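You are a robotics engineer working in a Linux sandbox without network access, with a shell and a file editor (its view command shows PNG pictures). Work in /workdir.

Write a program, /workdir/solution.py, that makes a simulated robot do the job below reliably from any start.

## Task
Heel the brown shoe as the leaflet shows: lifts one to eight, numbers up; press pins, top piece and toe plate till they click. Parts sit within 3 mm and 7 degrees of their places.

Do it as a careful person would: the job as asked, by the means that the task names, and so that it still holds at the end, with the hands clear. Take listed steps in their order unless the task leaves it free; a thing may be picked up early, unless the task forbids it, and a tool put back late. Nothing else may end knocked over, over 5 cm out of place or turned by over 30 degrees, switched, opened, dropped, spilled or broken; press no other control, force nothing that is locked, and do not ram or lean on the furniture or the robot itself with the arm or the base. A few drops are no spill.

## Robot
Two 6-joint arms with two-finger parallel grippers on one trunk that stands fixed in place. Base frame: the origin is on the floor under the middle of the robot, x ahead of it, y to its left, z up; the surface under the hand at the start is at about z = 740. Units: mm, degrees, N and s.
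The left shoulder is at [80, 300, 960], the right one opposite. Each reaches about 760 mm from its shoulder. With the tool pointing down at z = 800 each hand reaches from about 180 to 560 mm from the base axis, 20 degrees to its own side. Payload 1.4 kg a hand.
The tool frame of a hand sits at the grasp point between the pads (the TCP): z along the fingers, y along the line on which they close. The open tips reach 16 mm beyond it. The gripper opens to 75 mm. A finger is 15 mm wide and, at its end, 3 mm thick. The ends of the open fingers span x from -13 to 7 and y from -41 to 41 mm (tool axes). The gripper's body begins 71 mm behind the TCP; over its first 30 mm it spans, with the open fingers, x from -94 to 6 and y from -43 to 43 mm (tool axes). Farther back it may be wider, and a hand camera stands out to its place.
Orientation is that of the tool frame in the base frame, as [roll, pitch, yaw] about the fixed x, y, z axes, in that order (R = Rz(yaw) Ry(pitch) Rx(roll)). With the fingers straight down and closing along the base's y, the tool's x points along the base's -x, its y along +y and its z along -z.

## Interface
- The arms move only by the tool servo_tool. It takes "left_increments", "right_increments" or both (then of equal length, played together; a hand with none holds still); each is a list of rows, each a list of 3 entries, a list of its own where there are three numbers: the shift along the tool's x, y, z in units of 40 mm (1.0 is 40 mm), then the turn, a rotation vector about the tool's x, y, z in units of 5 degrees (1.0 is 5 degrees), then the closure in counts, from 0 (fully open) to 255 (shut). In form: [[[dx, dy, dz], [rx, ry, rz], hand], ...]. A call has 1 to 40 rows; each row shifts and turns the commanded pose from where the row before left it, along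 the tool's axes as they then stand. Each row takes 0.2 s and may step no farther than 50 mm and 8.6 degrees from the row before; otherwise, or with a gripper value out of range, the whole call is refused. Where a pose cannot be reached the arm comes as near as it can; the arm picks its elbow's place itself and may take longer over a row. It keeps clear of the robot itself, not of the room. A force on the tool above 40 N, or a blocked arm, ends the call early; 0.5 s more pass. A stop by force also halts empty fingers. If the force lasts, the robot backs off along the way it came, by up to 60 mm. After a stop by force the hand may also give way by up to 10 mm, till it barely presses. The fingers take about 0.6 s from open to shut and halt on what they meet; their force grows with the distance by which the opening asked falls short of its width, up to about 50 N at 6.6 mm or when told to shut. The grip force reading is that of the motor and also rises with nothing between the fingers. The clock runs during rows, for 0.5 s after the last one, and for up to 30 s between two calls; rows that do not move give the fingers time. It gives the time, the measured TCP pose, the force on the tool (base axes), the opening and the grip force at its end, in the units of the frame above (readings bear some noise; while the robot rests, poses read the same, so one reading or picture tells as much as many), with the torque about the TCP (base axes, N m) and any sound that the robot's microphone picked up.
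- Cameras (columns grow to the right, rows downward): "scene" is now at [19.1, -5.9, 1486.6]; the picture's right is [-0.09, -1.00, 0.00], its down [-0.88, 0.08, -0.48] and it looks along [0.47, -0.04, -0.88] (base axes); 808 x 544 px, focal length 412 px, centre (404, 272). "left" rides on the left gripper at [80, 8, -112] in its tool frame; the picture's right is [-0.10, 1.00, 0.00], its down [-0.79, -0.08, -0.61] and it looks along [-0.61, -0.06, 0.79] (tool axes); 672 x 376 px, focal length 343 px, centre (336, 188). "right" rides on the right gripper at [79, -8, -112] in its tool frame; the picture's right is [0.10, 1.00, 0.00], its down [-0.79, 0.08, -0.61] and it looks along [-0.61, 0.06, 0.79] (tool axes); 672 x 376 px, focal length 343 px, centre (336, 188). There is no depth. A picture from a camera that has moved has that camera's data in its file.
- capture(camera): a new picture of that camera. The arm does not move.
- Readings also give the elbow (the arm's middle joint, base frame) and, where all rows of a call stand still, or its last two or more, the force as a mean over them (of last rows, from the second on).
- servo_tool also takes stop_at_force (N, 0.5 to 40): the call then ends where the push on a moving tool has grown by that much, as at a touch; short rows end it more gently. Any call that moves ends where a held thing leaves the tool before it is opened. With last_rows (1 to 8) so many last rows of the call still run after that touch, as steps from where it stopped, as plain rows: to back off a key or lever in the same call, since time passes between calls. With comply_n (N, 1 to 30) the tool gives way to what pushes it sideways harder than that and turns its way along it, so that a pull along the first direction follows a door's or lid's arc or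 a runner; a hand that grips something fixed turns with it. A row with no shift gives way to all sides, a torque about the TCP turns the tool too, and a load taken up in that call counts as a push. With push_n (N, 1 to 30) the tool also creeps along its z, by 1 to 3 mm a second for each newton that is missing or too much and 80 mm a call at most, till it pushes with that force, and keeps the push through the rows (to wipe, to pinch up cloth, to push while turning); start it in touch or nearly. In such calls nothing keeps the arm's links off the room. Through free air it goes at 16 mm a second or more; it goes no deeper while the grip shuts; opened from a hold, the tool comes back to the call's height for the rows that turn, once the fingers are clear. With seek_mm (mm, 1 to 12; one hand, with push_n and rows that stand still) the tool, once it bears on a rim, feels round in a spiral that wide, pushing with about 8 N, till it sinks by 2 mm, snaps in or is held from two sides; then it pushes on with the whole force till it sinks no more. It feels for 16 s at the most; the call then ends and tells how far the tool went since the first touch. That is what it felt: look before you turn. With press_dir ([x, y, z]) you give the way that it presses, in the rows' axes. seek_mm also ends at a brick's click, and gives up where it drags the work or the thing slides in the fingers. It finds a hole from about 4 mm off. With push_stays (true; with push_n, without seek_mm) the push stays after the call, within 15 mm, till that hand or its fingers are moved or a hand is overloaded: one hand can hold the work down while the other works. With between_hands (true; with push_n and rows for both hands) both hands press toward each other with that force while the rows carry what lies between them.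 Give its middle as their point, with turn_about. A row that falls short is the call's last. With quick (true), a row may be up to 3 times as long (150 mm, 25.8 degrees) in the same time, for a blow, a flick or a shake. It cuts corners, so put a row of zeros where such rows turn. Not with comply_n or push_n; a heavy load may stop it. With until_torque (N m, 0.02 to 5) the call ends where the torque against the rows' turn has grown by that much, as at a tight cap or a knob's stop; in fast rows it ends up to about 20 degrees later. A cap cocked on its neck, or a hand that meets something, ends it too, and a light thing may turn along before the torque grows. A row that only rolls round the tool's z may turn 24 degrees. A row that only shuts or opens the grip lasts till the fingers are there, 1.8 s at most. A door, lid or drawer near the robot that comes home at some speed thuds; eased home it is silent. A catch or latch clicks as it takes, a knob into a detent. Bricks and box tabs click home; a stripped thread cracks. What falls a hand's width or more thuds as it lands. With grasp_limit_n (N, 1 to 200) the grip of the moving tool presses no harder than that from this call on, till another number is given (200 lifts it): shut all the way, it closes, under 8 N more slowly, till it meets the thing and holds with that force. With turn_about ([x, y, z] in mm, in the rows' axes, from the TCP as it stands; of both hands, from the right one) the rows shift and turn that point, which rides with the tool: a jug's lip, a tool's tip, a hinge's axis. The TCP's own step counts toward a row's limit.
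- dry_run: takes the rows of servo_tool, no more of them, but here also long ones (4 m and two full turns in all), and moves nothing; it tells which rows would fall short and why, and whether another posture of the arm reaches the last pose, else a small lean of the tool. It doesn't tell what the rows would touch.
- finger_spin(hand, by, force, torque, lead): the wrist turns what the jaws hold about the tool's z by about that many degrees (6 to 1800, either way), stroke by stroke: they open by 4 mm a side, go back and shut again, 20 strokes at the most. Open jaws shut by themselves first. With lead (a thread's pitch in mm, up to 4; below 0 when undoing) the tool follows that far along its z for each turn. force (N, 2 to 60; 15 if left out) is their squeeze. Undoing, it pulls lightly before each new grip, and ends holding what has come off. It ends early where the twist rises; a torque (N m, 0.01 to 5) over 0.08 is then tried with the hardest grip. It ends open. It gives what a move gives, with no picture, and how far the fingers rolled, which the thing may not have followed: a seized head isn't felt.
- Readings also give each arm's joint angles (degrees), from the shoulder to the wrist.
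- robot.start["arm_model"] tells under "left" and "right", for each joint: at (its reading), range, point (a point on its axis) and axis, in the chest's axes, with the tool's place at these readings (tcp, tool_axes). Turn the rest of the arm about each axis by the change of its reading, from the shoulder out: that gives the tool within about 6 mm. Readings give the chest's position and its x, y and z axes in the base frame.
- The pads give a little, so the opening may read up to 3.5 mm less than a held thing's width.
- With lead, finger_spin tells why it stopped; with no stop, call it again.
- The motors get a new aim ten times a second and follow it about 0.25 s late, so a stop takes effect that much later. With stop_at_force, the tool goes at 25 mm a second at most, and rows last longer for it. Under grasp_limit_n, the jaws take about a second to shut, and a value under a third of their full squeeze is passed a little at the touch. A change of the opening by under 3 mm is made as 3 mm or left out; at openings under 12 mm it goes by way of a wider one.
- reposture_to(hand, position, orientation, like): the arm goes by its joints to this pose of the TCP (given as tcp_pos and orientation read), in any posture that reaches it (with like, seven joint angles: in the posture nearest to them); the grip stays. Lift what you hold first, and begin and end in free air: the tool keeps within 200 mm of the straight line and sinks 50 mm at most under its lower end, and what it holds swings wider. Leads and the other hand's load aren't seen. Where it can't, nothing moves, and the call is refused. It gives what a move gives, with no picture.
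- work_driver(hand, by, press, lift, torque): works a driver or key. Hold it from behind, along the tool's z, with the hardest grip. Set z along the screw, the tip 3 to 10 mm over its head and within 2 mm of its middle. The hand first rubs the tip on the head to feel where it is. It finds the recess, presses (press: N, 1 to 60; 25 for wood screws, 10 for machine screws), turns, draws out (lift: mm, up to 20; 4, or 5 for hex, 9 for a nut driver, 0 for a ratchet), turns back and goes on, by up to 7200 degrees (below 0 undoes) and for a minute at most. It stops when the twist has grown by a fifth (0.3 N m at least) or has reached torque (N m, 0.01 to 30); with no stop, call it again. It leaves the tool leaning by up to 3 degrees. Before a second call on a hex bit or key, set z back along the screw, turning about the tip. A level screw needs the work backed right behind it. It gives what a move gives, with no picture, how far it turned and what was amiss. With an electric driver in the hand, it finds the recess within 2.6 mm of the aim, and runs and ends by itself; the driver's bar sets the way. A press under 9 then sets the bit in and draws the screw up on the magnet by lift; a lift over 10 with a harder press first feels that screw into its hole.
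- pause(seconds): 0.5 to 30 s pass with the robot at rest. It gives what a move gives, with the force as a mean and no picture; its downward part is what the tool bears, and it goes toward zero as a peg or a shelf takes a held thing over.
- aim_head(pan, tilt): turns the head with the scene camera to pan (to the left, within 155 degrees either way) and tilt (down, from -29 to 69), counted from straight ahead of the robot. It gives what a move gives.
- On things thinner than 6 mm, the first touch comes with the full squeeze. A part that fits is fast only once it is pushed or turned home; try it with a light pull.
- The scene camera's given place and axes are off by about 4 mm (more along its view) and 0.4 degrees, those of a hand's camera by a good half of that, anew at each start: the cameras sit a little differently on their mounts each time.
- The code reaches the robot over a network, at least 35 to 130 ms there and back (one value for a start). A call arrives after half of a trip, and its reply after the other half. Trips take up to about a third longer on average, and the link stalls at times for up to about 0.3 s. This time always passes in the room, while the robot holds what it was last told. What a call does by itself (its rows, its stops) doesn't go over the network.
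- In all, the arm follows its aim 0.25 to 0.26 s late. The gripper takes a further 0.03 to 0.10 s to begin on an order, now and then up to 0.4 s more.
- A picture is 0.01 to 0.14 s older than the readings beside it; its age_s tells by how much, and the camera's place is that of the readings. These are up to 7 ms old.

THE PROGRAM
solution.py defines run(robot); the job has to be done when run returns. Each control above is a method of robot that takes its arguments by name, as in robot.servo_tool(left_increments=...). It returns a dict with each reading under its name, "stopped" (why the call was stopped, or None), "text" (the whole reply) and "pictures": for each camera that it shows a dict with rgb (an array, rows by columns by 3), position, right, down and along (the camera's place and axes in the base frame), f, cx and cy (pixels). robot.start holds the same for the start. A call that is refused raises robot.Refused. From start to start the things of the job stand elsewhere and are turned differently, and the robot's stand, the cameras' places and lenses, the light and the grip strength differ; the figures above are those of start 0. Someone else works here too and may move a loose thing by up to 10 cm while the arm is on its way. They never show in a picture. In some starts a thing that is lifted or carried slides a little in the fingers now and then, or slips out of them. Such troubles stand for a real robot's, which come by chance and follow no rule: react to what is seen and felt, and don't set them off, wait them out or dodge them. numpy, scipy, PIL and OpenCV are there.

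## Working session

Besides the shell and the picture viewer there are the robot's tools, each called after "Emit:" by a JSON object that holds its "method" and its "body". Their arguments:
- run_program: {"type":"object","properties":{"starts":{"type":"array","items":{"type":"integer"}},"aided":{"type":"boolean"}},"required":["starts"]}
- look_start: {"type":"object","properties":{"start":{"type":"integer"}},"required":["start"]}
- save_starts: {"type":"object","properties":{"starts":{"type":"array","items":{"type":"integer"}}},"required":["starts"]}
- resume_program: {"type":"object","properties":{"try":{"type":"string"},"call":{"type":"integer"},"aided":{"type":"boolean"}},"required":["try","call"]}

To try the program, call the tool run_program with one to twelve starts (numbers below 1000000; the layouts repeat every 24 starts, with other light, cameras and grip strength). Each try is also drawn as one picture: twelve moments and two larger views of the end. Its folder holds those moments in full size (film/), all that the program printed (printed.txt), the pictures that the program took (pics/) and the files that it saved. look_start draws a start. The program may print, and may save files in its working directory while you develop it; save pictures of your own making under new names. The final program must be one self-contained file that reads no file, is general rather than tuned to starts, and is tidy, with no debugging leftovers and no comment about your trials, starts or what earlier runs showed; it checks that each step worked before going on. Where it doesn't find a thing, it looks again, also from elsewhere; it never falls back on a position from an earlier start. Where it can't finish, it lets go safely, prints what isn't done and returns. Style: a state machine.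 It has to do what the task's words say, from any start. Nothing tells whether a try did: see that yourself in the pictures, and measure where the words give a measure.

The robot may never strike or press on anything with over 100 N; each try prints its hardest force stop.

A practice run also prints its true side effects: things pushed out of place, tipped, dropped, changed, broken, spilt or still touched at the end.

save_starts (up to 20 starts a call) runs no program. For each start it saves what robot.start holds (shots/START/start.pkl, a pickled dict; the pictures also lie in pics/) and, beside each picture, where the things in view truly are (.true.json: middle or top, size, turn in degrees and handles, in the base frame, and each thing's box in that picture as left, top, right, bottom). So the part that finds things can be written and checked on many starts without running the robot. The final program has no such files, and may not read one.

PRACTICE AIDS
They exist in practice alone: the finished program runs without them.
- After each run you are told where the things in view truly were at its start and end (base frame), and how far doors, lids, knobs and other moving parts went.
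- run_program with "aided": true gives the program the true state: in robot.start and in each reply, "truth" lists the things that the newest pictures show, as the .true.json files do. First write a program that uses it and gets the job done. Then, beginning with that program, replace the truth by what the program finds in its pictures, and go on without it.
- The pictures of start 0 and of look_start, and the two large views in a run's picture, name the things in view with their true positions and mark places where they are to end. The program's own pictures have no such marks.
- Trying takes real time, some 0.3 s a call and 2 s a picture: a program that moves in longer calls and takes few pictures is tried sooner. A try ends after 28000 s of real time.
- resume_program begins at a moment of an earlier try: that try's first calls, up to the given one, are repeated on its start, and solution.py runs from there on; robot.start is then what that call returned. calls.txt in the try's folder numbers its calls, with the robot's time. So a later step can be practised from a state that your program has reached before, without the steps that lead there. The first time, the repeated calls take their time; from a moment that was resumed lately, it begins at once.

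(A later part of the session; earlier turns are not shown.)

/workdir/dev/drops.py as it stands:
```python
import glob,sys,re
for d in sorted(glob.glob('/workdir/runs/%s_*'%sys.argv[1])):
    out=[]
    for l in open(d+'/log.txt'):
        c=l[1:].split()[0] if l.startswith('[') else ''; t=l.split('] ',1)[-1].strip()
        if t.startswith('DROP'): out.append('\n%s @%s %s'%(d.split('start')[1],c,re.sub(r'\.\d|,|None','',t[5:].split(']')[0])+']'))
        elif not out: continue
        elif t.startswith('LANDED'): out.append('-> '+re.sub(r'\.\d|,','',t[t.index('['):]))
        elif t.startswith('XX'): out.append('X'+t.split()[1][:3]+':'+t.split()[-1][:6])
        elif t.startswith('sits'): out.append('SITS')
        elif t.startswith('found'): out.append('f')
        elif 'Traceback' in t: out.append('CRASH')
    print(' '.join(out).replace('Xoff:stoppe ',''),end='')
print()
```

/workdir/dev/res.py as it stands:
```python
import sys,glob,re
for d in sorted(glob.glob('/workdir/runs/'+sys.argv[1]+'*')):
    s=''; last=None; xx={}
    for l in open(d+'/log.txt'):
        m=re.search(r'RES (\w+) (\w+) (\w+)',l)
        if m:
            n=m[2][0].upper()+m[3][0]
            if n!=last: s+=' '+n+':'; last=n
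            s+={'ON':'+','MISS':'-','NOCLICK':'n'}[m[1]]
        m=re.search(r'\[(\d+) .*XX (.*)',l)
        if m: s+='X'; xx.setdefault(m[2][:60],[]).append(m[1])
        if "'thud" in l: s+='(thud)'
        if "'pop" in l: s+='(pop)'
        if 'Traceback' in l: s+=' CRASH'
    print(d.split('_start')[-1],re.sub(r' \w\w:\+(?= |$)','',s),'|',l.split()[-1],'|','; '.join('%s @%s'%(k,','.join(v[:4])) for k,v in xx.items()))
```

Emit:
{"method": "run_program", "body": {"starts": [26,27,29,30,31,32,33,34,38,42,46,44], "aided": true}}

```text
start 26: the program ran to its end; ended at 1069 s after 608 calls; force stops 0; side effects: none; picture: runs/032_start26/film.png
truly, at the start (base frame, mm): number one heel lift middle [590.0, 405.0, 760.0], turned -90.0 degrees; number two heel lift middle [475.0, -181.0, 760.0], turned -90.0 degrees; number three heel lift middle [475.0, 297.0, 760.0], turned -90.0 degrees; number four heel lift middle [590.0, -289.0, 760.0], turned -90.0 degrees; number five heel lift middle [590.0, 295.0, 760.0], turned -90.0 degrees; number six heel lift middle [475.0, 398.0, 760.0], turned -90.0 degrees; number seven heel lift middle [475.0, -293.0, 760.0], turned -90.0 degrees; number eight heel lift middle [590.0, -189.0, 760.0], turned -90.0 degrees; rubber top piece middle [395.0, 130.0, 762.0], turned -90.0 degrees; toe plate middle [394.0, -97.0, 757.0], turned -90.0 degrees; heel building board middle [505.0, 55.0, 752.0], turned -90.0 degrees; brown lasted shoe middle [550.0, 25.0, 828.0], turned -90.0 degrees; blue sock middle [756.0, -369.0, 743.0], its own corners (two of the hem, then the upper outer ends) [[697.0, -511.0, 745.0], [827.0, -379.0, 744.0], [772.0, -205.0, 745.0], [714.0, -227.0, 748.0]], the middle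 of its top edge [743.0, -389.0, 743.0], 100% lying open; box lid middle [310.0, -648.0, 668.0], turned -90.0 degrees; right-foot sandal sole middle [605.0, 260.0, 524.0], turned 90.0 degrees; right-foot cork footbed middle [605.0, 392.0, 514.0], turned 90.0 degrees
truly, at the end (base frame, mm): number one heel lift middle [554.0, 130.0, 874.0], turned -89.0 degrees; number two heel lift middle [554.0, 129.0, 879.0], turned -89.0 degrees; number three heel lift middle [554.0, 128.0, 883.0], turned -89.0 degrees; number four heel lift middle [554.0, 126.0, 888.0], turned -89.0 degrees; number five heel lift middle [553.0, 125.0, 892.0], turned -89.0 degrees; number six heel lift middle [554.0, 124.0, 897.0], turned -89.0 degrees; number seven heel lift middle [553.0, 123.0, 901.0], turned -89.0 degrees; number eight heel lift middle [412.0, 29.0, 767.0], turned -30.0 degrees; heel pin middle [554.0, 129.0, 887.0], turned -69.0 degrees; heel pin middle [554.0, 107.0, 887.0], turned -61.0 degrees; rubber top piece middle [397.0, 130.0, 762.0], turned -90.0 degrees; toe plate middle [395.0, -96.0, 757.0], turned -94.0 degrees; yellow right-foot shoe last middle [140.0, -648.0, 1074.0], turned 99.0 degrees; heel building board middle [507.0, 56.0, 752.0], turned -90.0 degrees; brown lasted shoe middle [556.0, 27.0, 828.0], turned -89.0 degrees
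Stopped: the lift 8 is nowhere to be seen. Not done: lift 8, top piece, toe plate.

start 27: the program ran to its end; ended at 563 s after 336 calls; force stops 0; side effects: none; picture: runs/032_start27/film.png
truly, at the start (base frame, mm): number one heel lift middle [590.0, 355.0, 760.0], turned -90.0 degrees; number two heel lift middle [475.0, -231.0, 760.0], turned -90.0 degrees; number three heel lift middle [475.0, 247.0, 760.0], turned -90.0 degrees; number four heel lift middle [590.0, -339.0, 760.0], turned -90.0 degrees; number five heel lift middle [590.0, 245.0, 760.0], turned -90.0 degrees; number six heel lift middle [475.0, 348.0, 760.0], turned -90.0 degrees; number seven heel lift middle [475.0, -343.0, 760.0], turned -90.0 degrees; number eight heel lift middle [590.0, -239.0, 760.0], turned -90.0 degrees; rubber top piece middle [395.0, 80.0, 762.0], turned -90.0 degrees; toe plate middle [394.0, -147.0, 757.0], turned -90.0 degrees; brown lasted shoe middle [550.0, -25.0, 828.0], turned -90.0 degrees; heel building board middle [505.0, 5.0, 752.0], turned -90.0 degrees; blue sock middle [756.0, -419.0, 743.0], its own corners (two of the hem, then the upper outer ends) [[697.0, -561.0, 745.0], [827.0, -429.0, 744.0], [772.0, -255.0, 745.0], [714.0, -277.0, 748.0]], the middle of its top edge [743.0, -439.0, 743.0], 100% lying open; right-foot cork footbed middle [605.0, 342.0, 514.0], turned 90.0 degrees; right-foot sandal sole middle [605.0, 210.0, 524.0], turned 90.0 degrees
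truly, at the end (base frame, mm): number one heel lift middle [551.0, 78.0, 874.0], turned -91.0 degrees; number two heel lift middle [551.0, 77.0, 879.0], turned -91.0 degrees; number three heel lift middle [550.0, 76.0, 883.0], turned -90.0 degrees; number four heel lift middle [550.0, 75.0, 888.0], turned -90.0 degrees; number five heel lift middle [551.0, 74.0, 892.0], turned -90.0 degrees; number six heel lift middle [551.0, 72.0, 897.0], turned -89.0 degrees; number seven heel lift middle [444.0, -72.0, 758.0], turned -137.0 degrees; number eight heel lift middle [590.0, -239.0, 760.0], turned -90.0 degrees; heel pin middle [550.0, 56.0, 887.0], turned -68.0 degrees; heel pin middle [550.0, 78.0, 887.0], turned -63.0 degrees; rubber top piece middle [395.0, 80.0, 762.0], turned -90.0 degrees; toe plate middle [394.0, -147.0, 757.0], turned -90.0 degrees; yellow right-foot shoe last middle [140.0, -698.0, 1074.0], turned 99.0 degrees; brown lasted shoe middle [550.0, -25.0, 828.0], turned -90.0 degrees; heel building board middle [505.0, 5.0, 752.0], turned -90.0 degrees
Stopped: the lift 7 is out of reach. Not done: lift 7, lift 8, top piece, toe plate.

start 29: the program ran to its end; ended at 1024 s after 602 calls; force stops 1, the hardest at 40 N; side effects: none; picture: runs/032_start29/film.png
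truly, at the start (base frame, mm): number one heel lift middle [590.0, 355.0, 760.0], turned -90.0 degrees; number two heel lift middle [475.0, -231.0, 760.0], turned -90.0 degrees; number three heel lift middle [475.0, 247.0, 760.0], turned -90.0 degrees; number four heel lift middle [590.0, -339.0, 760.0], turned -90.0 degrees; number five heel lift middle [590.0, 245.0, 760.0], turned -90.0 degrees; number six heel lift middle [475.0, 348.0, 760.0], turned -90.0 degrees; number seven heel lift middle [475.0, -343.0, 760.0], turned -90.0 degrees; number eight heel lift middle [590.0, -239.0, 760.0], turned -90.0 degrees; heel pin middle [395.0, -60.0, 775.0], turned -90.0 degrees; rubber top piece middle [395.0, 80.0, 762.0], turned -90.0 degrees; toe plate middle [394.0, -147.0, 757.0], turned -90.0 degrees; green box left lid wing middle [532.0, 258.0, 621.0], turned to 0.0 degrees (shut 90.0, open 0.0); brown lasted shoe middle [550.0, -25.0, 828.0], turned -90.0 degrees; heel building board middle [505.0, 5.0, 752.0], turned -90.0 degrees; green box lid middle [650.0, 255.0, 621.0], turned to 0.0 degrees (shut 90.0, open 0.0); blue sock middle [756.0, -419.0, 743.0], its own corners (two of the hem, then the upper outer ends) [[697.0, -561.0, 745.0], [827.0, -429.0, 744.0], [772.0, -255.0, 745.0], [714.0, -277.0, 748.0]], the middle of its top edge [743.0, -439.0, 743.0], 100% lying open
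truly, at the end (base frame, mm): number one heel lift middle [555.0, 81.0, 874.0], turned -89.0 degrees; number two heel lift middle [555.0, 80.0, 879.0], turned -89.0 degrees; number three heel lift middle [555.0, 78.0, 883.0], turned -89.0 degrees; number four heel lift middle [555.0, 77.0, 887.0], turned -90.0 degrees; number five heel lift middle [555.0, 76.0, 892.0], turned -90.0 degrees; number six heel lift middle [555.0, 75.0, 896.0], turned -90.0 degrees; number seven heel lift middle [555.0, 73.0, 901.0], turned -89.0 degrees; number eight heel lift middle [555.0, 72.0, 905.0], turned -89.0 degrees; rubber top piece middle [555.0, 70.0, 913.0], turned -90.0 degrees; toe plate middle [560.0, -148.0, 908.0], turned -90.0 degrees; yellow right-foot shoe last middle [140.0, -698.0, 1074.0], turned 99.0 degrees; green box left lid wing middle [532.0, 258.0, 621.0], turned to 0.0 degrees (shut 90.0, open 0.0); brown lasted shoe middle [556.0, -22.0, 828.0], turned -89.0 degrees; heel building board middle [507.0, 6.0, 752.0], turned -90.0 degrees
truly, parts that move: green box left lid wing turns from 90 (shut) to 0 (open) degrees: 0 at the start, 0 to 0 on the way, 0 at the end; green box lid turns from 90 (shut) to 0 (open) degrees: 0 at the start, 0 to 0 on the way, 0 at the end

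start 30: the program ran to its end; ended at 613 s after 369 calls; force stops 0; side effects: none; picture: runs/032_start30/film.png
truly, at the start (base frame, mm): number one heel lift middle [540.0, 405.0, 760.0], turned -90.0 degrees; number two heel lift middle [425.0, -181.0, 760.0], turned -90.0 degrees; number three heel lift middle [425.0, 297.0, 760.0], turned -90.0 degrees; number four heel lift middle [540.0, -289.0, 760.0], turned -90.0 degrees; number five heel lift middle [540.0, 295.0, 760.0], turned -90.0 degrees; number six heel lift middle [425.0, 398.0, 760.0], turned -90.0 degrees; number seven heel lift middle [425.0, -293.0, 760.0], turned -90.0 degrees; number eight heel lift middle [540.0, -189.0, 760.0], turned -90.0 degrees; rubber top piece middle [345.0, 130.0, 762.0], turned -90.0 degrees; toe plate middle [344.0, -97.0, 757.0], turned -90.0 degrees; heel building board middle [455.0, 55.0, 752.0], turned -90.0 degrees; brown lasted shoe middle [500.0, 25.0, 828.0], turned -90.0 degrees; blue sock middle [706.0, -369.0, 743.0], its own corners (two of the hem, then the upper outer ends) [[647.0, -511.0, 745.0], [777.0, -379.0, 744.0], [722.0, -205.0, 745.0], [664.0, -227.0, 748.0]], the middle of its top edge [693.0, -389.0, 743.0], 100% lying open; yellow duster middle [783.0, 409.0, 756.0], its own corners [[884.0, 457.0, 741.0], [858.0, 344.0, 741.0], [793.0, 309.0, 771.0], [671.0, 414.0, 741.0]], 36% lying open; box lid middle [260.0, -648.0, 668.0], turned -90.0 degrees; blue sock middle [811.0, -369.0, 743.0], its own corners (two of the hem, then the upper outer ends) [[752.0, -512.0, 744.0], [882.0, -379.0, 744.0], [827.0, -205.0, 745.0], [769.0, -227.0, 748.0]], the middle of its top edge [798.0, -389.0, 743.0], 100% lying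 open
truly, at the end (base frame, mm): number one heel lift middle [500.0, 128.0, 874.0], turned -90.0 degrees; number two heel lift middle [500.0, 126.0, 879.0], turned -90.0 degrees; number three heel lift middle [500.0, 126.0, 883.0], turned -90.0 degrees; number four heel lift middle [500.0, 125.0, 888.0], turned -90.0 degrees; number five heel lift middle [500.0, 123.0, 892.0], turned -90.0 degrees; number six heel lift middle [501.0, 121.0, 897.0], turned -91.0 degrees; number seven heel lift middle [501.0, 120.0, 901.0], turned -91.0 degrees; number eight heel lift middle [523.0, -137.0, 751.0], turned 113.0 degrees; heel pin middle [500.0, 127.0, 887.0], turned -66.0 degrees; heel pin middle [500.0, 105.0, 887.0], turned -64.0 degrees; rubber top piece middle [345.0, 130.0, 762.0], turned -90.0 degrees; toe plate middle [344.0, -97.0, 757.0], turned -90.0 degrees; brown lasted shoe middle [500.0, 25.0, 828.0], turned -90.0 degrees; heel building board middle [455.0, 55.0, 752.0], turned -90.0 degrees
Stopped: the lift 8 is out of reach. Not done: lift 8, top piece, toe plate.

start 31: the program ran to its end; ended at 419 s after 254 calls; force stops 0; side effects: none; picture: runs/032_start31/film.png
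truly, at the start (base frame, mm): number one heel lift middle [590.0, 355.0, 760.0], turned -90.0 degrees; number two heel lift middle [475.0, -231.0, 760.0], turned -90.0 degrees; number three heel lift middle [475.0, 247.0, 760.0], turned -90.0 degrees; number four heel lift middle [590.0, -339.0, 760.0], turned -90.0 degrees; number five heel lift middle [590.0, 245.0, 760.0], turned -90.0 degrees; number six heel lift middle [475.0, 348.0, 760.0], turned -90.0 degrees; number seven heel lift middle [475.0, -343.0, 760.0], turned -90.0 degrees; number eight heel lift middle [590.0, -239.0, 760.0], turned -90.0 degrees; rubber top piece middle [395.0, 80.0, 762.0], turned -90.0 degrees; toe plate middle [394.0, -147.0, 757.0], turned -90.0 degrees; brown lasted shoe middle [550.0, -25.0, 828.0], turned -90.0 degrees; heel building board middle [505.0, 5.0, 752.0], turned -90.0 degrees; blue sock middle [756.0, -419.0, 743.0], its own corners (two of the hem, then the upper outer ends) [[697.0, -561.0, 745.0], [827.0, -429.0, 744.0], [772.0, -255.0, 745.0], [714.0, -277.0, 748.0]], the middle of its top edge [743.0, -439.0, 743.0], 100% lying open; right-foot cork footbed middle [605.0, 342.0, 514.0], turned 90.0 degrees; right-foot sandal sole middle [605.0, 210.0, 524.0], turned 90.0 degrees
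truly, at the end (base frame, mm): number one heel lift middle [550.0, 77.0, 874.0], turned -90.0 degrees; number two heel lift middle [550.0, 77.0, 879.0], turned -90.0 degrees; number three heel lift middle [550.0, 75.0, 883.0], turned -90.0 degrees; number four heel lift middle [418.0, -23.0, 764.0], turned -151.0 degrees; number five heel lift middle [590.0, 245.0, 760.0], turned -90.0 degrees; number six heel lift middle [475.0, 348.0, 760.0], turned -90.0 degrees; number seven heel lift middle [475.0, -343.0, 760.0], turned -90.0 degrees; number eight heel lift middle [590.0, -239.0, 760.0], turned -90.0 degrees; heel pin middle [550.0, 55.0, 886.0], turned -66.0 degrees; heel pin middle [550.0, 77.0, 887.0], turned -62.0 degrees; rubber top piece middle [395.0, 80.0, 762.0], turned -90.0 degrees; toe plate middle [394.0, -147.0, 757.0], turned -90.0 degrees; yellow right-foot shoe last middle [140.0, -698.0, 1074.0], turned 99.0 degrees; brown lasted shoe middle [550.0, -25.0, 828.0], turned -90.0 degrees; heel building board middle [505.0, 5.0, 752.0], turned -90.0 degrees
Stopped: the lift 4 is nowhere to be seen. Not done: lift 4, lift 5, lift 6, lift 7, lift 8, top piece, toe plate.

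start 32: the program ran to its end; ended at 1126 s after 708 calls; force stops 0; side effects: none; picture: runs/032_start32/film.png
truly, at the start (base frame, mm): number one heel lift middle [490.0, 405.0, 760.0], turned -90.0 degrees; number two heel lift middle [375.0, -181.0, 760.0], turned -90.0 degrees; number three heel lift middle [375.0, 297.0, 760.0], turned -90.0 degrees; number four heel lift middle [490.0, -289.0, 760.0], turned -90.0 degrees; number five heel lift middle [490.0, 295.0, 760.0], turned -90.0 degrees; number six heel lift middle [375.0, 398.0, 760.0], turned -90.0 degrees; number seven heel lift middle [375.0, -293.0, 760.0], turned -90.0 degrees; number eight heel lift middle [490.0, -189.0, 760.0], turned -90.0 degrees; toe plate middle [294.0, -97.0, 757.0], turned -90.0 degrees; brown lasted shoe middle [450.0, 25.0, 828.0], turned -90.0 degrees; heel building board middle [405.0, 55.0, 752.0], turned -90.0 degrees; blue sock middle [656.0, -369.0, 743.0], its own corners (two of the hem, then the upper outer ends) [[597.0, -511.0, 745.0], [727.0, -379.0, 744.0], [672.0, -205.0, 745.0], [614.0, -227.0, 748.0]], the middle of its top edge [643.0, -389.0, 743.0], 100% lying open; yellow duster middle [733.0, 409.0, 756.0], its own corners [[834.0, 457.0, 741.0], [808.0, 344.0, 741.0], [743.0, 309.0, 771.0], [621.0, 414.0, 741.0]], 36% lying open; blue sock middle [761.0, -369.0, 743.0], its own corners (two of the hem, then the upper outer ends) [[702.0, -512.0, 744.0], [832.0, -379.0, 744.0], [777.0, -205.0, 745.0], [719.0, -227.0, 748.0]], the middle of its top edge [748.0, -389.0, 743.0], 100% lying open; heel leaflet middle [720.0, 34.0, 873.0], turned -92.0 degrees; red flannel middle [669.0, 606.0, 758.0], its own corners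 [[613.0, 658.0, 741.0], [644.0, 551.0, 741.0], [775.0, 531.0, 741.0], [724.0, 717.0, 741.0]], 35% lying open
truly, at the end (base frame, mm): number one heel lift middle [453.0, 127.0, 874.0], turned -90.0 degrees; number two heel lift middle [453.0, 125.0, 879.0], turned -90.0 degrees; number three heel lift middle [453.0, 124.0, 883.0], turned -89.0 degrees; number four heel lift middle [453.0, 123.0, 887.0], turned -91.0 degrees; number five heel lift middle [453.0, 121.0, 892.0], turned -91.0 degrees; number six heel lift middle [453.0, 120.0, 896.0], turned -90.0 degrees; number seven heel lift middle [453.0, 119.0, 901.0], turned -90.0 degrees; number eight heel lift middle [453.0, 117.0, 905.0], turned -90.0 degrees; rubber top piece middle [453.0, 117.0, 913.0], turned -90.0 degrees; toe plate middle [454.0, -102.0, 908.0], turned -90.0 degrees; brown lasted shoe middle [452.0, 24.0, 828.0], turned -90.0 degrees; heel building board middle [406.0, 55.0, 752.0], turned -90.0 degrees; blue sock middle [656.0, -369.0, 743.0], its own corners (two of the hem, then the upper outer ends) [[597.0, -511.0, 745.0], [727.0, -379.0, 744.0], [672.0, -205.0, 745.0], [614.0, -227.0, 748.0]], the middle of its top edge [643.0, -389.0, 743.0], 100% lying open

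start 33: the program ran to its end; ended at 811 s after 491 calls; force stops 0; side effects: none; picture: runs/032_start33/film.png
truly, at the start (base frame, mm): number one heel lift middle [540.0, 405.0, 760.0], turned -90.0 degrees; number two heel lift middle [425.0, -181.0, 760.0], turned -90.0 degrees; number three heel lift middle [425.0, 297.0, 760.0], turned -90.0 degrees; number four heel lift middle [540.0, -289.0, 760.0], turned -90.0 degrees; number five heel lift middle [540.0, 295.0, 760.0], turned -90.0 degrees; number six heel lift middle [425.0, 398.0, 760.0], turned -90.0 degrees; number seven heel lift middle [425.0, -293.0, 760.0], turned -90.0 degrees; rubber top piece middle [345.0, 130.0, 762.0], turned -90.0 degrees; toe plate middle [344.0, -97.0, 757.0], turned -90.0 degrees; heel building board middle [455.0, 55.0, 752.0], turned -90.0 degrees; brown lasted shoe middle [500.0, 25.0, 828.0], turned -90.0 degrees; blue sock middle [706.0, -369.0, 743.0], its own corners (two of the hem, then the upper outer ends) [[647.0, -511.0, 745.0], [777.0, -379.0, 744.0], [722.0, -205.0, 745.0], [664.0, -227.0, 748.0]], the middle of its top edge [693.0, -389.0, 743.0], 100% lying open; right-foot cork footbed middle [555.0, 392.0, 514.0], turned 90.0 degrees; yellow duster middle [783.0, 409.0, 756.0], its own corners [[884.0, 457.0, 741.0], [858.0, 344.0, 741.0], [793.0, 309.0, 771.0], [671.0, 414.0, 741.0]], 36% lying open; box lid middle [260.0, -648.0, 668.0], turned -90.0 degrees; blue sock middle [811.0, -369.0, 743.0], its own corners (two of the hem, then the upper outer ends) [[752.0, -512.0, 744.0], [882.0, -379.0, 744.0], [827.0, -205.0, 745.0], [769.0, -227.0, 748.0]], the middle of its top edge [798.0, -389.0, 743.0], 100% lying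 open
truly, at the end (base frame, mm): number one heel lift middle [500.0, 128.0, 874.0], turned -90.0 degrees; number two heel lift middle [500.0, 127.0, 879.0], turned -90.0 degrees; number three heel lift middle [500.0, 125.0, 883.0], turned -90.0 degrees; number four heel lift middle [501.0, 124.0, 887.0], turned -89.0 degrees; number five heel lift middle [500.0, 122.0, 892.0], turned -89.0 degrees; number six heel lift middle [500.0, 121.0, 896.0], turned -89.0 degrees; number seven heel lift middle [501.0, 119.0, 901.0], turned -89.0 degrees; number eight heel lift middle [500.0, 118.0, 905.0], turned -88.0 degrees; rubber top piece middle [500.0, 118.0, 913.0], turned -89.0 degrees; toe plate middle [346.0, -100.0, 758.0], turned -83.0 degrees; brown lasted shoe middle [500.0, 25.0, 828.0], turned -90.0 degrees; heel building board middle [455.0, 55.0, 752.0], turned -90.0 degrees
Stopped: the arm was stopped. Not done: toe plate.

start 34: the program ran to its end; ended at 499 s after 307 calls; force stops 0; side effects: none; picture: runs/032_start34/film.png
truly, at the start (base frame, mm): number one heel lift middle [540.0, 255.0, 760.0], turned -90.0 degrees; number two heel lift middle [425.0, -331.0, 760.0], turned -90.0 degrees; number three heel lift middle [425.0, 147.0, 760.0], turned -90.0 degrees; number four heel lift middle [540.0, -439.0, 760.0], turned -90.0 degrees; number five heel lift middle [540.0, 145.0, 760.0], turned -90.0 degrees; number six heel lift middle [425.0, 248.0, 760.0], turned -90.0 degrees; number seven heel lift middle [425.0, -443.0, 760.0], turned -90.0 degrees; number eight heel lift middle [540.0, -339.0, 760.0], turned -90.0 degrees; heel pin middle [345.0, -115.0, 775.0], turned -90.0 degrees; heel pin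 middle [345.0, -160.0, 775.0], turned -90.0 degrees; toe plate middle [344.0, -247.0, 757.0], turned -90.0 degrees; brown lasted shoe middle [500.0, -125.0, 828.0], turned -90.0 degrees; heel building board middle [455.0, -95.0, 752.0], turned -90.0 degrees; red flannel middle [719.0, 456.0, 758.0], its own corners [[663.0, 508.0, 741.0], [694.0, 401.0, 741.0], [825.0, 381.0, 741.0], [774.0, 567.0, 741.0]], 35% lying open; blue sock middle [706.0, -519.0, 743.0], its own corners (two of the hem, then the upper outer ends) [[647.0, -661.0, 745.0], [777.0, -529.0, 744.0], [722.0, -355.0, 745.0], [664.0, -377.0, 748.0]], the middle of its top edge [693.0, -539.0, 743.0], 100% lying open; right-foot cork footbed middle [555.0, 242.0, 514.0], turned 90.0 degrees
truly, at the end (base frame, mm): number one heel lift middle [500.0, -22.0, 874.0], turned -90.0 degrees; number two heel lift middle [500.0, -23.0, 879.0], turned -90.0 degrees; number three heel lift middle [500.0, -24.0, 883.0], turned -91.0 degrees; number four heel lift middle [501.0, -26.0, 888.0], turned -90.0 degrees; number five heel lift middle [501.0, -27.0, 892.0], turned -90.0 degrees; number six heel lift middle [501.0, -28.0, 897.0], turned -90.0 degrees; number seven heel lift middle [617.0, -189.0, 751.0], turned -144.0 degrees; number eight heel lift middle [540.0, -339.0, 760.0], turned -90.0 degrees; heel pin middle [500.0, -45.0, 887.0], turned -94.0 degrees; heel pin middle [500.0, -23.0, 887.0], turned -81.0 degrees; rubber top piece middle [345.0, -20.0, 762.0], turned -90.0 degrees; toe plate middle [344.0, -247.0, 757.0], turned -90.0 degrees; brown lasted shoe middle [500.0, -125.0, 828.0], turned -90.0 degrees; heel building board middle [455.0, -95.0, 752.0], turned -90.0 degrees
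Stopped: the lift 7 is nowhere to be seen. Not done: lift 7, lift 8, top piece, toe plate.

start 38: the program ran to its end; ended at 623 s after 382 calls; force stops 0; side effects: none; picture: runs/032_start38/film.png
truly, at the start (base frame, mm): number one heel lift middle [540.0, 305.0, 760.0], turned -90.0 degrees; number two heel lift middle [425.0, -281.0, 760.0], turned -90.0 degrees; number three heel lift middle [425.0, 197.0, 760.0], turned -90.0 degrees; number four heel lift middle [540.0, -389.0, 760.0], turned -90.0 degrees; number five heel lift middle [540.0, 195.0, 760.0], turned -90.0 degrees; number six heel lift middle [425.0, 298.0, 760.0], turned -90.0 degrees; number seven heel lift middle [425.0, -393.0, 760.0], turned -90.0 degrees; number eight heel lift middle [540.0, -289.0, 760.0], turned -90.0 degrees; heel pin middle [345.0, -110.0, 775.0], turned -90.0 degrees; rubber top piece middle [345.0, 30.0, 762.0], turned -90.0 degrees; toe plate middle [344.0, -197.0, 757.0], turned -90.0 degrees; brown lasted shoe middle [500.0, -75.0, 828.0], turned -90.0 degrees; heel building board middle [455.0, -45.0, 752.0], turned -90.0 degrees; blue sock middle [706.0, -469.0, 743.0], its own corners (two of the hem, then the upper outer ends) [[647.0, -611.0, 745.0], [777.0, -479.0, 744.0], [722.0, -305.0, 745.0], [664.0, -327.0, 748.0]], the middle of its top edge [693.0, -489.0, 743.0], 100% lying open; red flannel middle [719.0, 506.0, 758.0], its own corners [[663.0, 558.0, 741.0], [694.0, 451.0, 741.0], [825.0, 431.0, 741.0], [774.0, 617.0, 741.0]], 35% lying open; yellow duster middle [783.0, 309.0, 756.0], its own corners [[884.0, 357.0, 741.0], [858.0, 244.0, 741.0], [793.0, 209.0, 771.0], [671.0, 314.0, 741.0]], 36% lying open
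truly, at the end (base frame, mm): number one heel lift middle [501.0, 28.0, 874.0], turned -92.0 degrees; number two heel lift middle [501.0, 27.0, 879.0], turned -92.0 degrees; number three heel lift middle [500.0, 26.0, 883.0], turned -91.0 degrees; number four heel lift middle [500.0, 24.0, 888.0], turned -90.0 degrees; number five heel lift middle [500.0, 24.0, 892.0], turned -90.0 degrees; number six heel lift middle [501.0, 22.0, 897.0], turned -90.0 degrees; number seven heel lift middle [500.0, 21.0, 901.0], turned -90.0 degrees; number eight heel lift middle [564.0, -34.0, 760.0], turned -96.0 degrees; heel pin middle [500.0, 27.0, 887.0], turned -69.0 degrees; heel pin middle [500.0, 5.0, 887.0], turned -68.0 degrees; rubber top piece middle [345.0, 30.0, 762.0], turned -90.0 degrees; toe plate middle [344.0, -197.0, 757.0], turned -90.0 degrees; brown lasted shoe middle [500.0, -75.0, 828.0], turned -90.0 degrees; heel building board middle [455.0, -45.0, 752.0], turned -90.0 degrees
Stopped: the lift 8 is nowhere to be seen. Not done: lift 8, top piece, toe plate.

start 42: the program ran to its end; ended at 1065 s after 625 calls; force stops 0; side effects: none; picture: runs/032_start42/film.png
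truly, at the start (base frame, mm): number one heel lift middle [490.0, 405.0, 760.0], turned -90.0 degrees; number two heel lift middle [375.0, -181.0, 760.0], turned -90.0 degrees; number three heel lift middle [375.0, 297.0, 760.0], turned -90.0 degrees; number four heel lift middle [490.0, -289.0, 760.0], turned -90.0 degrees; number five heel lift middle [490.0, 295.0, 760.0], turned -90.0 degrees; number six heel lift middle [375.0, 398.0, 760.0], turned -90.0 degrees; number seven heel lift middle [375.0, -293.0, 760.0], turned -90.0 degrees; number eight heel lift middle [490.0, -189.0, 760.0], turned -90.0 degrees; rubber top piece middle [295.0, 130.0, 762.0], turned -90.0 degrees; toe plate middle [294.0, -97.0, 757.0], turned -90.0 degrees; brown lasted shoe middle [450.0, 25.0, 828.0], turned -90.0 degrees; heel building board middle [405.0, 55.0, 752.0], turned -90.0 degrees; blue sock middle [656.0, -369.0, 743.0], its own corners (two of the hem, then the upper outer ends) [[597.0, -511.0, 745.0], [727.0, -379.0, 744.0], [672.0, -205.0, 745.0], [614.0, -227.0, 748.0]], the middle of its top edge [643.0, -389.0, 743.0], 100% lying open; yellow duster middle [733.0, 409.0, 756.0], its own corners [[834.0, 457.0, 741.0], [808.0, 344.0, 741.0], [743.0, 309.0, 771.0], [621.0, 414.0, 741.0]], 36% lying open; blue sock middle [761.0, -369.0, 743.0], its own corners (two of the hem, then the upper outer ends) [[702.0, -512.0, 744.0], [832.0, -379.0, 744.0], [777.0, -205.0, 745.0], [719.0, -227.0, 748.0]], the middle of its top edge [748.0, -389.0, 743.0], 100% lying open; heel leaflet middle [718.0, 59.0, 873.0], turned -92.0 degrees
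truly, at the end (base frame, mm): number one heel lift middle [450.0, 127.0, 874.0], turned -89.0 degrees; number two heel lift middle [450.0, 126.0, 879.0], turned -89.0 degrees; number three heel lift middle [450.0, 124.0, 883.0], turned -89.0 degrees; number four heel lift middle [450.0, 123.0, 888.0], turned -88.0 degrees; number five heel lift middle [450.0, 122.0, 892.0], turned -90.0 degrees; number six heel lift middle [450.0, 120.0, 897.0], turned -90.0 degrees; number seven heel lift middle [449.0, 119.0, 901.0], turned -90.0 degrees; number eight heel lift middle [498.0, -21.0, 765.0], turned -117.0 degrees; rubber top piece middle [295.0, 130.0, 762.0], turned -90.0 degrees; toe plate middle [294.0, -97.0, 757.0], turned -90.0 degrees; brown lasted shoe middle [450.0, 25.0, 828.0], turned -90.0 degrees; heel building board middle [405.0, 55.0, 752.0], turned -90.0 degrees
Stopped: the lift 8 is nowhere to be seen. Not done: lift 8, top piece, toe plate.

start 46: the program ran to its end; ended at 361 s after 221 calls; force stops 0; side effects: none; picture: runs/032_start46/film.png
truly, at the start (base frame, mm): number one heel lift middle [540.0, 255.0, 760.0], turned -90.0 degrees; number two heel lift middle [425.0, -331.0, 760.0], turned -90.0 degrees; number three heel lift middle [425.0, 147.0, 760.0], turned -90.0 degrees; number four heel lift middle [540.0, -439.0, 760.0], turned -90.0 degrees; number five heel lift middle [540.0, 145.0, 760.0], turned -90.0 degrees; number six heel lift middle [425.0, 248.0, 760.0], turned -90.0 degrees; number seven heel lift middle [425.0, -443.0, 760.0], turned -90.0 degrees; number eight heel lift middle [540.0, -339.0, 760.0], turned -90.0 degrees; heel pin middle [345.0, -115.0, 775.0], turned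 -90.0 degrees; heel pin middle [345.0, -160.0, 775.0], turned -90.0 degrees; toe plate middle [344.0, -247.0, 757.0], turned -90.0 degrees; brown lasted shoe middle [500.0, -125.0, 828.0], turned -90.0 degrees; heel building board middle [455.0, -95.0, 752.0], turned -90.0 degrees; red flannel middle [719.0, 456.0, 758.0], its own corners [[663.0, 508.0, 741.0], [694.0, 401.0, 741.0], [825.0, 381.0, 741.0], [774.0, 567.0, 741.0]], 35% lying open; heel leaflet middle [761.0, -132.0, 873.0], turned -95.0 degrees; blue sock middle [706.0, -519.0, 743.0], its own corners (two of the hem, then the upper outer ends) [[647.0, -661.0, 745.0], [777.0, -529.0, 744.0], [722.0, -355.0, 745.0], [664.0, -377.0, 748.0]], the middle of its top edge [693.0, -539.0, 743.0], 100% lying open
truly, at the end (base frame, mm): number one heel lift middle [501.0, -22.0, 874.0], turned -90.0 degrees; number two heel lift middle [501.0, -23.0, 879.0], turned -90.0 degrees; number three heel lift middle [569.0, -27.0, 759.0], turned -100.0 degrees; number four heel lift middle [540.0, -439.0, 760.0], turned -90.0 degrees; number five heel lift middle [540.0, 145.0, 760.0], turned -90.0 degrees; number six heel lift middle [425.0, 248.0, 760.0], turned -90.0 degrees; number seven heel lift middle [425.0, -443.0, 760.0], turned -90.0 degrees; number eight heel lift middle [540.0, -339.0, 760.0], turned -90.0 degrees; heel pin middle [500.0, -45.0, 886.0], turned -92.0 degrees; heel pin middle [501.0, -23.0, 887.0], turned -80.0 degrees; rubber top piece middle [345.0, -20.0, 762.0], turned -90.0 degrees; toe plate middle [344.0, -247.0, 757.0], turned -90.0 degrees; brown lasted shoe middle [500.0, -125.0, 828.0], turned -90.0 degrees; heel building board middle [455.0, -95.0, 752.0], turned -90.0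 degrees
Stopped: the lift 3 is nowhere to be seen. Not done: lift 3, lift 4, lift 5, lift 6, lift 7, lift 8, top piece, toe plate.

start 44: the program ran to its end; ended at 781 s after 448 calls; force stops 0; side effects: none; picture: runs/032_start44/film.png
truly, at the start (base frame, mm): number one heel lift middle [590.0, 355.0, 760.0], turned -90.0 degrees; number two heel lift middle [475.0, -231.0, 760.0], turned -90.0 degrees; number three heel lift middle [475.0, 247.0, 760.0], turned -90.0 degrees; number four heel lift middle [590.0, -339.0, 760.0], turned -90.0 degrees; number five heel lift middle [590.0, 245.0, 760.0], turned -90.0 degrees; number six heel lift middle [475.0, 348.0, 760.0], turned -90.0 degrees; number seven heel lift middle [475.0, -343.0, 760.0], turned -90.0 degrees; number eight heel lift middle [590.0, -239.0, 760.0], turned -90.0 degrees; heel pin middle [395.0, -60.0, 775.0], turned -90.0 degrees; rubber top piece middle [395.0, 80.0, 762.0], turned -90.0 degrees; toe plate middle [394.0, -147.0, 757.0], turned -90.0 degrees; brown lasted shoe middle [550.0, -25.0, 828.0], turned -90.0 degrees; heel building board middle [505.0, 5.0, 752.0], turned -90.0 degrees; blue sock middle [756.0, -419.0, 743.0], its own corners (two of the hem, then the upper outer ends) [[697.0, -561.0, 745.0], [827.0, -429.0, 744.0], [772.0, -255.0, 745.0], [714.0, -277.0, 748.0]], the middle of its top edge [743.0, -439.0, 743.0], 100% lying open
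truly, at the end (base frame, mm): number one heel lift middle [551.0, 78.0, 874.0], turned -90.0 degrees; number two heel lift middle [551.0, 77.0, 879.0], turned -90.0 degrees; number three heel lift middle [551.0, 76.0, 883.0], turned -90.0 degrees; number four heel lift middle [550.0, 75.0, 888.0], turned -90.0 degrees; number five heel lift middle [550.0, 73.0, 892.0], turned -90.0 degrees; number six heel lift middle [550.0, 72.0, 897.0], turned -90.0 degrees; number seven heel lift middle [550.0, 70.0, 901.0], turned -91.0 degrees; number eight heel lift middle [458.0, -74.0, 751.0], turned -132.0 degrees; heel pin middle [550.0, 55.0, 887.0], turned -69.0 degrees; heel pin middle [550.0, 77.0, 887.0], turned -64.0 degrees; rubber top piece middle [395.0, 80.0, 762.0], turned -90.0 degrees; toe plate middle [393.0, -147.0, 757.0], turned -93.0 degrees; brown lasted shoe middle [550.0, -25.0, 828.0], turned -90.0 degrees; heel building board middle [505.0, 5.0, 752.0], turned -90.0 degrees
Stopped: the lift 8 is out of reach. Not done: lift 8, top piece, toe plate.
```

```bash
cd /workdir; cp -r src bak/src_032; python dev/drops.py 032 2>&1 | cut -c1-200; python dev/res.py 032 | cut -d'|' -f1
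```

```text
26 @253 lift 5 3 30 [593 256 864] -> [583 294 760] -90 0 f SITS 
26 @295 lift 6 14 27 [543 123 976] -> [440 113 760] -92 159 f Xgra:expect f Xrea:expect f f SITS 
26 @452 lift 7 11 26 [399 20 864] -> [444 -57 751] -45 0 f Xrea:place SITS 
26 @557 lift 8 21 35 [398 26 861] -> [412 29 767] -30 29 Xloc:seen
27 @283 lift 7 11 28 [411 -21 932] -> [444 -72 758] -137 16 f Xrea:reach f Xrea:reach f Xrea:reach f Xrea:reach f Xrea:reach
29 @238 lift 5 3 27 [594 243 863] -> [584 245 760] -90 0 f SITS 
29 @277 lift 6 8 27 [559 162 966] -> [565 219 758] -90 15 f SITS 
29 @322 lift 7 9 28 [450 -115 877] -> [474 -195 756] -116 10 f SITS 
29 @388 lift 8 10 36 [588 -241 1006] -> [594 -239 760] -90 0 f SITS 
29 @445 top piece 7 22 [486 46 974] -> [422 63 759] -99 16 f SITS 
29 @503 toe plate 8 22 [531 -136 970] f Xrea:reach -> [483 -124 758] -81 15 f Xrea:place Xrec:stoppe SITS SITS
30 @253 lift 6 16 27 [493 121 948] -> [501 122 897] -91 0 f SITS 
30 @281 lift 7 15 25 [338 19 796] -> [343 8 767] -31 0 f SITS 
30 @333 lift 8 14 35 [470 -54 980] -> [523 -137 751] 113 180 f Xrea:reach f Xrea:reach f Xrea:reach f Xrea:reach f Xrea:reach
31 @206 lift 4 22 35 [389 -31 818] -> [418 -23 764] -151 25 Xloc:seen
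32 @188 lift 4 25 35 [294 11 794] -> [295 14 767] -150 0 f SITS 
32 @234 lift 5 5 28 [500 246 895] -> [502 294 760] -90 0 f SITS 
32 @273 lift 6 15 27 [443 123 964] -> [338 119 760] -110 159 f Xrea:place f SITS 
32 @405 lift 7 19 28 [294 9 797] -> [296 12 767] -151 0 f SITS 
32 @444 lift 8 26 37 [298 12 808] -> [299 14 767] -150 0 f SITS 
32 @491 top piece 4 24 [319 113 907] -> [297 131 762] -89 0 f Xpus:click f SITS 
32 @643 toe plate 3 21 [319 -77 910] -> [310 -96 759] -82 21 f SITS SITS
33 @210 lift 5 18 28 [496 119 947] -> [500 122 892] -90 0 f SITS 
33 @234 lift 6 5 27 [488 301 893] -> [458 363 757] -91 8 f Xrea:expect f SITS 
33 @281 lift 7 10 31 [365 0 960] -> [402 -63 751] -131 0 f SITS 
33 @344 lift 8 3 35 [535 -187 836] -> [533 -191 760] -90 0 f SITS 
33 @396 top piece 3 25 [357 116 883] -> [342 131 762] -90 0 f SITS Xrea:expect f Xrea:stoppe Xrea:stoppe Xrea:stoppe Xrea:stoppe Xrea:stoppe
34 @219 lift 6 5 29 [502 152 898] -> [476 208 751] -90 0 f SITS 
34 @259 lift 7 15 31 [529 -102 983] -> [617 -189 751] -144 0 Xloc:seen
38 @164 lift 4 4 33 [571 -306 864] -> [553 -366 758] -90 14 f SITS 
38 @203 lift 5 6 30 [542 103 952] -> [553 132 751] -91 0 f SITS 
38 @240 lift 6 2 27 [444 278 824] -> [419 298 760] -90 0 f SITS 
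38 @290 lift 7 23 32 [492 22 949] -> [497 20 913] -91 30 f SITS 
38 @332 lift 8 18 31 [494 20 970] -> [564 -34 760] -96 158 Xloc:seen
42 @116 lift 2 14 25 [297 7 805] -> [293 5 767] -30 0 f SITS 
42 @167 lift 3 4 28 [419 247 893] -> [391 287 760] -90 18 f SITS 
42 @207 lift 4 18 33 [306 18 879] -> [312 37 767] -31 23 f SITS 
42 @265 lift 5 10 28 [454 142 1026] -> [493 187 751] -16 180 f f Xgra:expect f SITS 
42 @406 lift 6 15 27 [450 120 969] -> [448 120 912] -81 23 f SITS Xche:expect f SITS SITS Xche:expect f SITS 
42 @510 lift 7 10 26 [335 -63 846] -> [375 -114 751] -56 0 f SITS 
42 @575 lift 8 16 32 [498 17 977] -> [498 -21 765] -117 180 Xloc:seen
44 @188 lift 4 17 33 [422 -29 919] -> [405 8 766] 137 21 f SITS 
44 @273 lift 5 5 30 [592 171 928] -> [599 214 758] -90 13 f SITS 
44 @315 lift 6 14 27 [544 70 982] -> [550 72 897] -90 0 f Xrea:expect f SITS 
44 @350 lift 7 9 27 [432 -58 915] -> [452 -108 751] -132 0 f SITS 
44 @413 lift 8 17 35 [443 -42 940] -> [458 -74 751] -132 0 f Xrea:reach f Xrea:reach f Xrea:reach f Xrea:reach f Xrea:reach
46 @109 lift 2 6 30 [439 -332 946] -> [444 -332 759] -90 16 f SITS 
46 @171 lift 3 15 25 [491 -29 939] -> [569 -27 759] -100 17 Xloc:seen
26  L4:--+X L5:+(thud)XXX L6:+XX L7:+(thud)XX 
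27  L6:+(thud)XXXXXX 
29  L4:+X L5:+(thud)X L6:+(thud)X L7:+(thud)X L8:+(thud)X Tp:+(thud)XXXX+ 
30  L5:+XX L7:+(thud)XXXXXX 
31  L1:-+ L3:+(thud)XX 
32  L3:+X L4:+X L5:+(thud)XX L6:+X L7:+X L8:+X Tp:+n+n+n+nX+X--+ 
33  L4:+XXX L6:+(thud)X L7:+X L8:+X Tp:+n+XXXXXX 
34  L4:-+ L5:+X L6:+(thud)XX 
38  L3:+X L4:+X L5:+X L6:+X L7:+(thud)XX 
42  L1:+X L2:+X L3:+(thud)X L4:+XX L5:+XXX L6:+(thud)X L7:+(thud)XX 
44  L3:+(thud)X L4:+X L5:+XX(thud)X L7:+(thud)XXXXXX 
46  L1:+(thud)X L2:--+X(thud)X 
```

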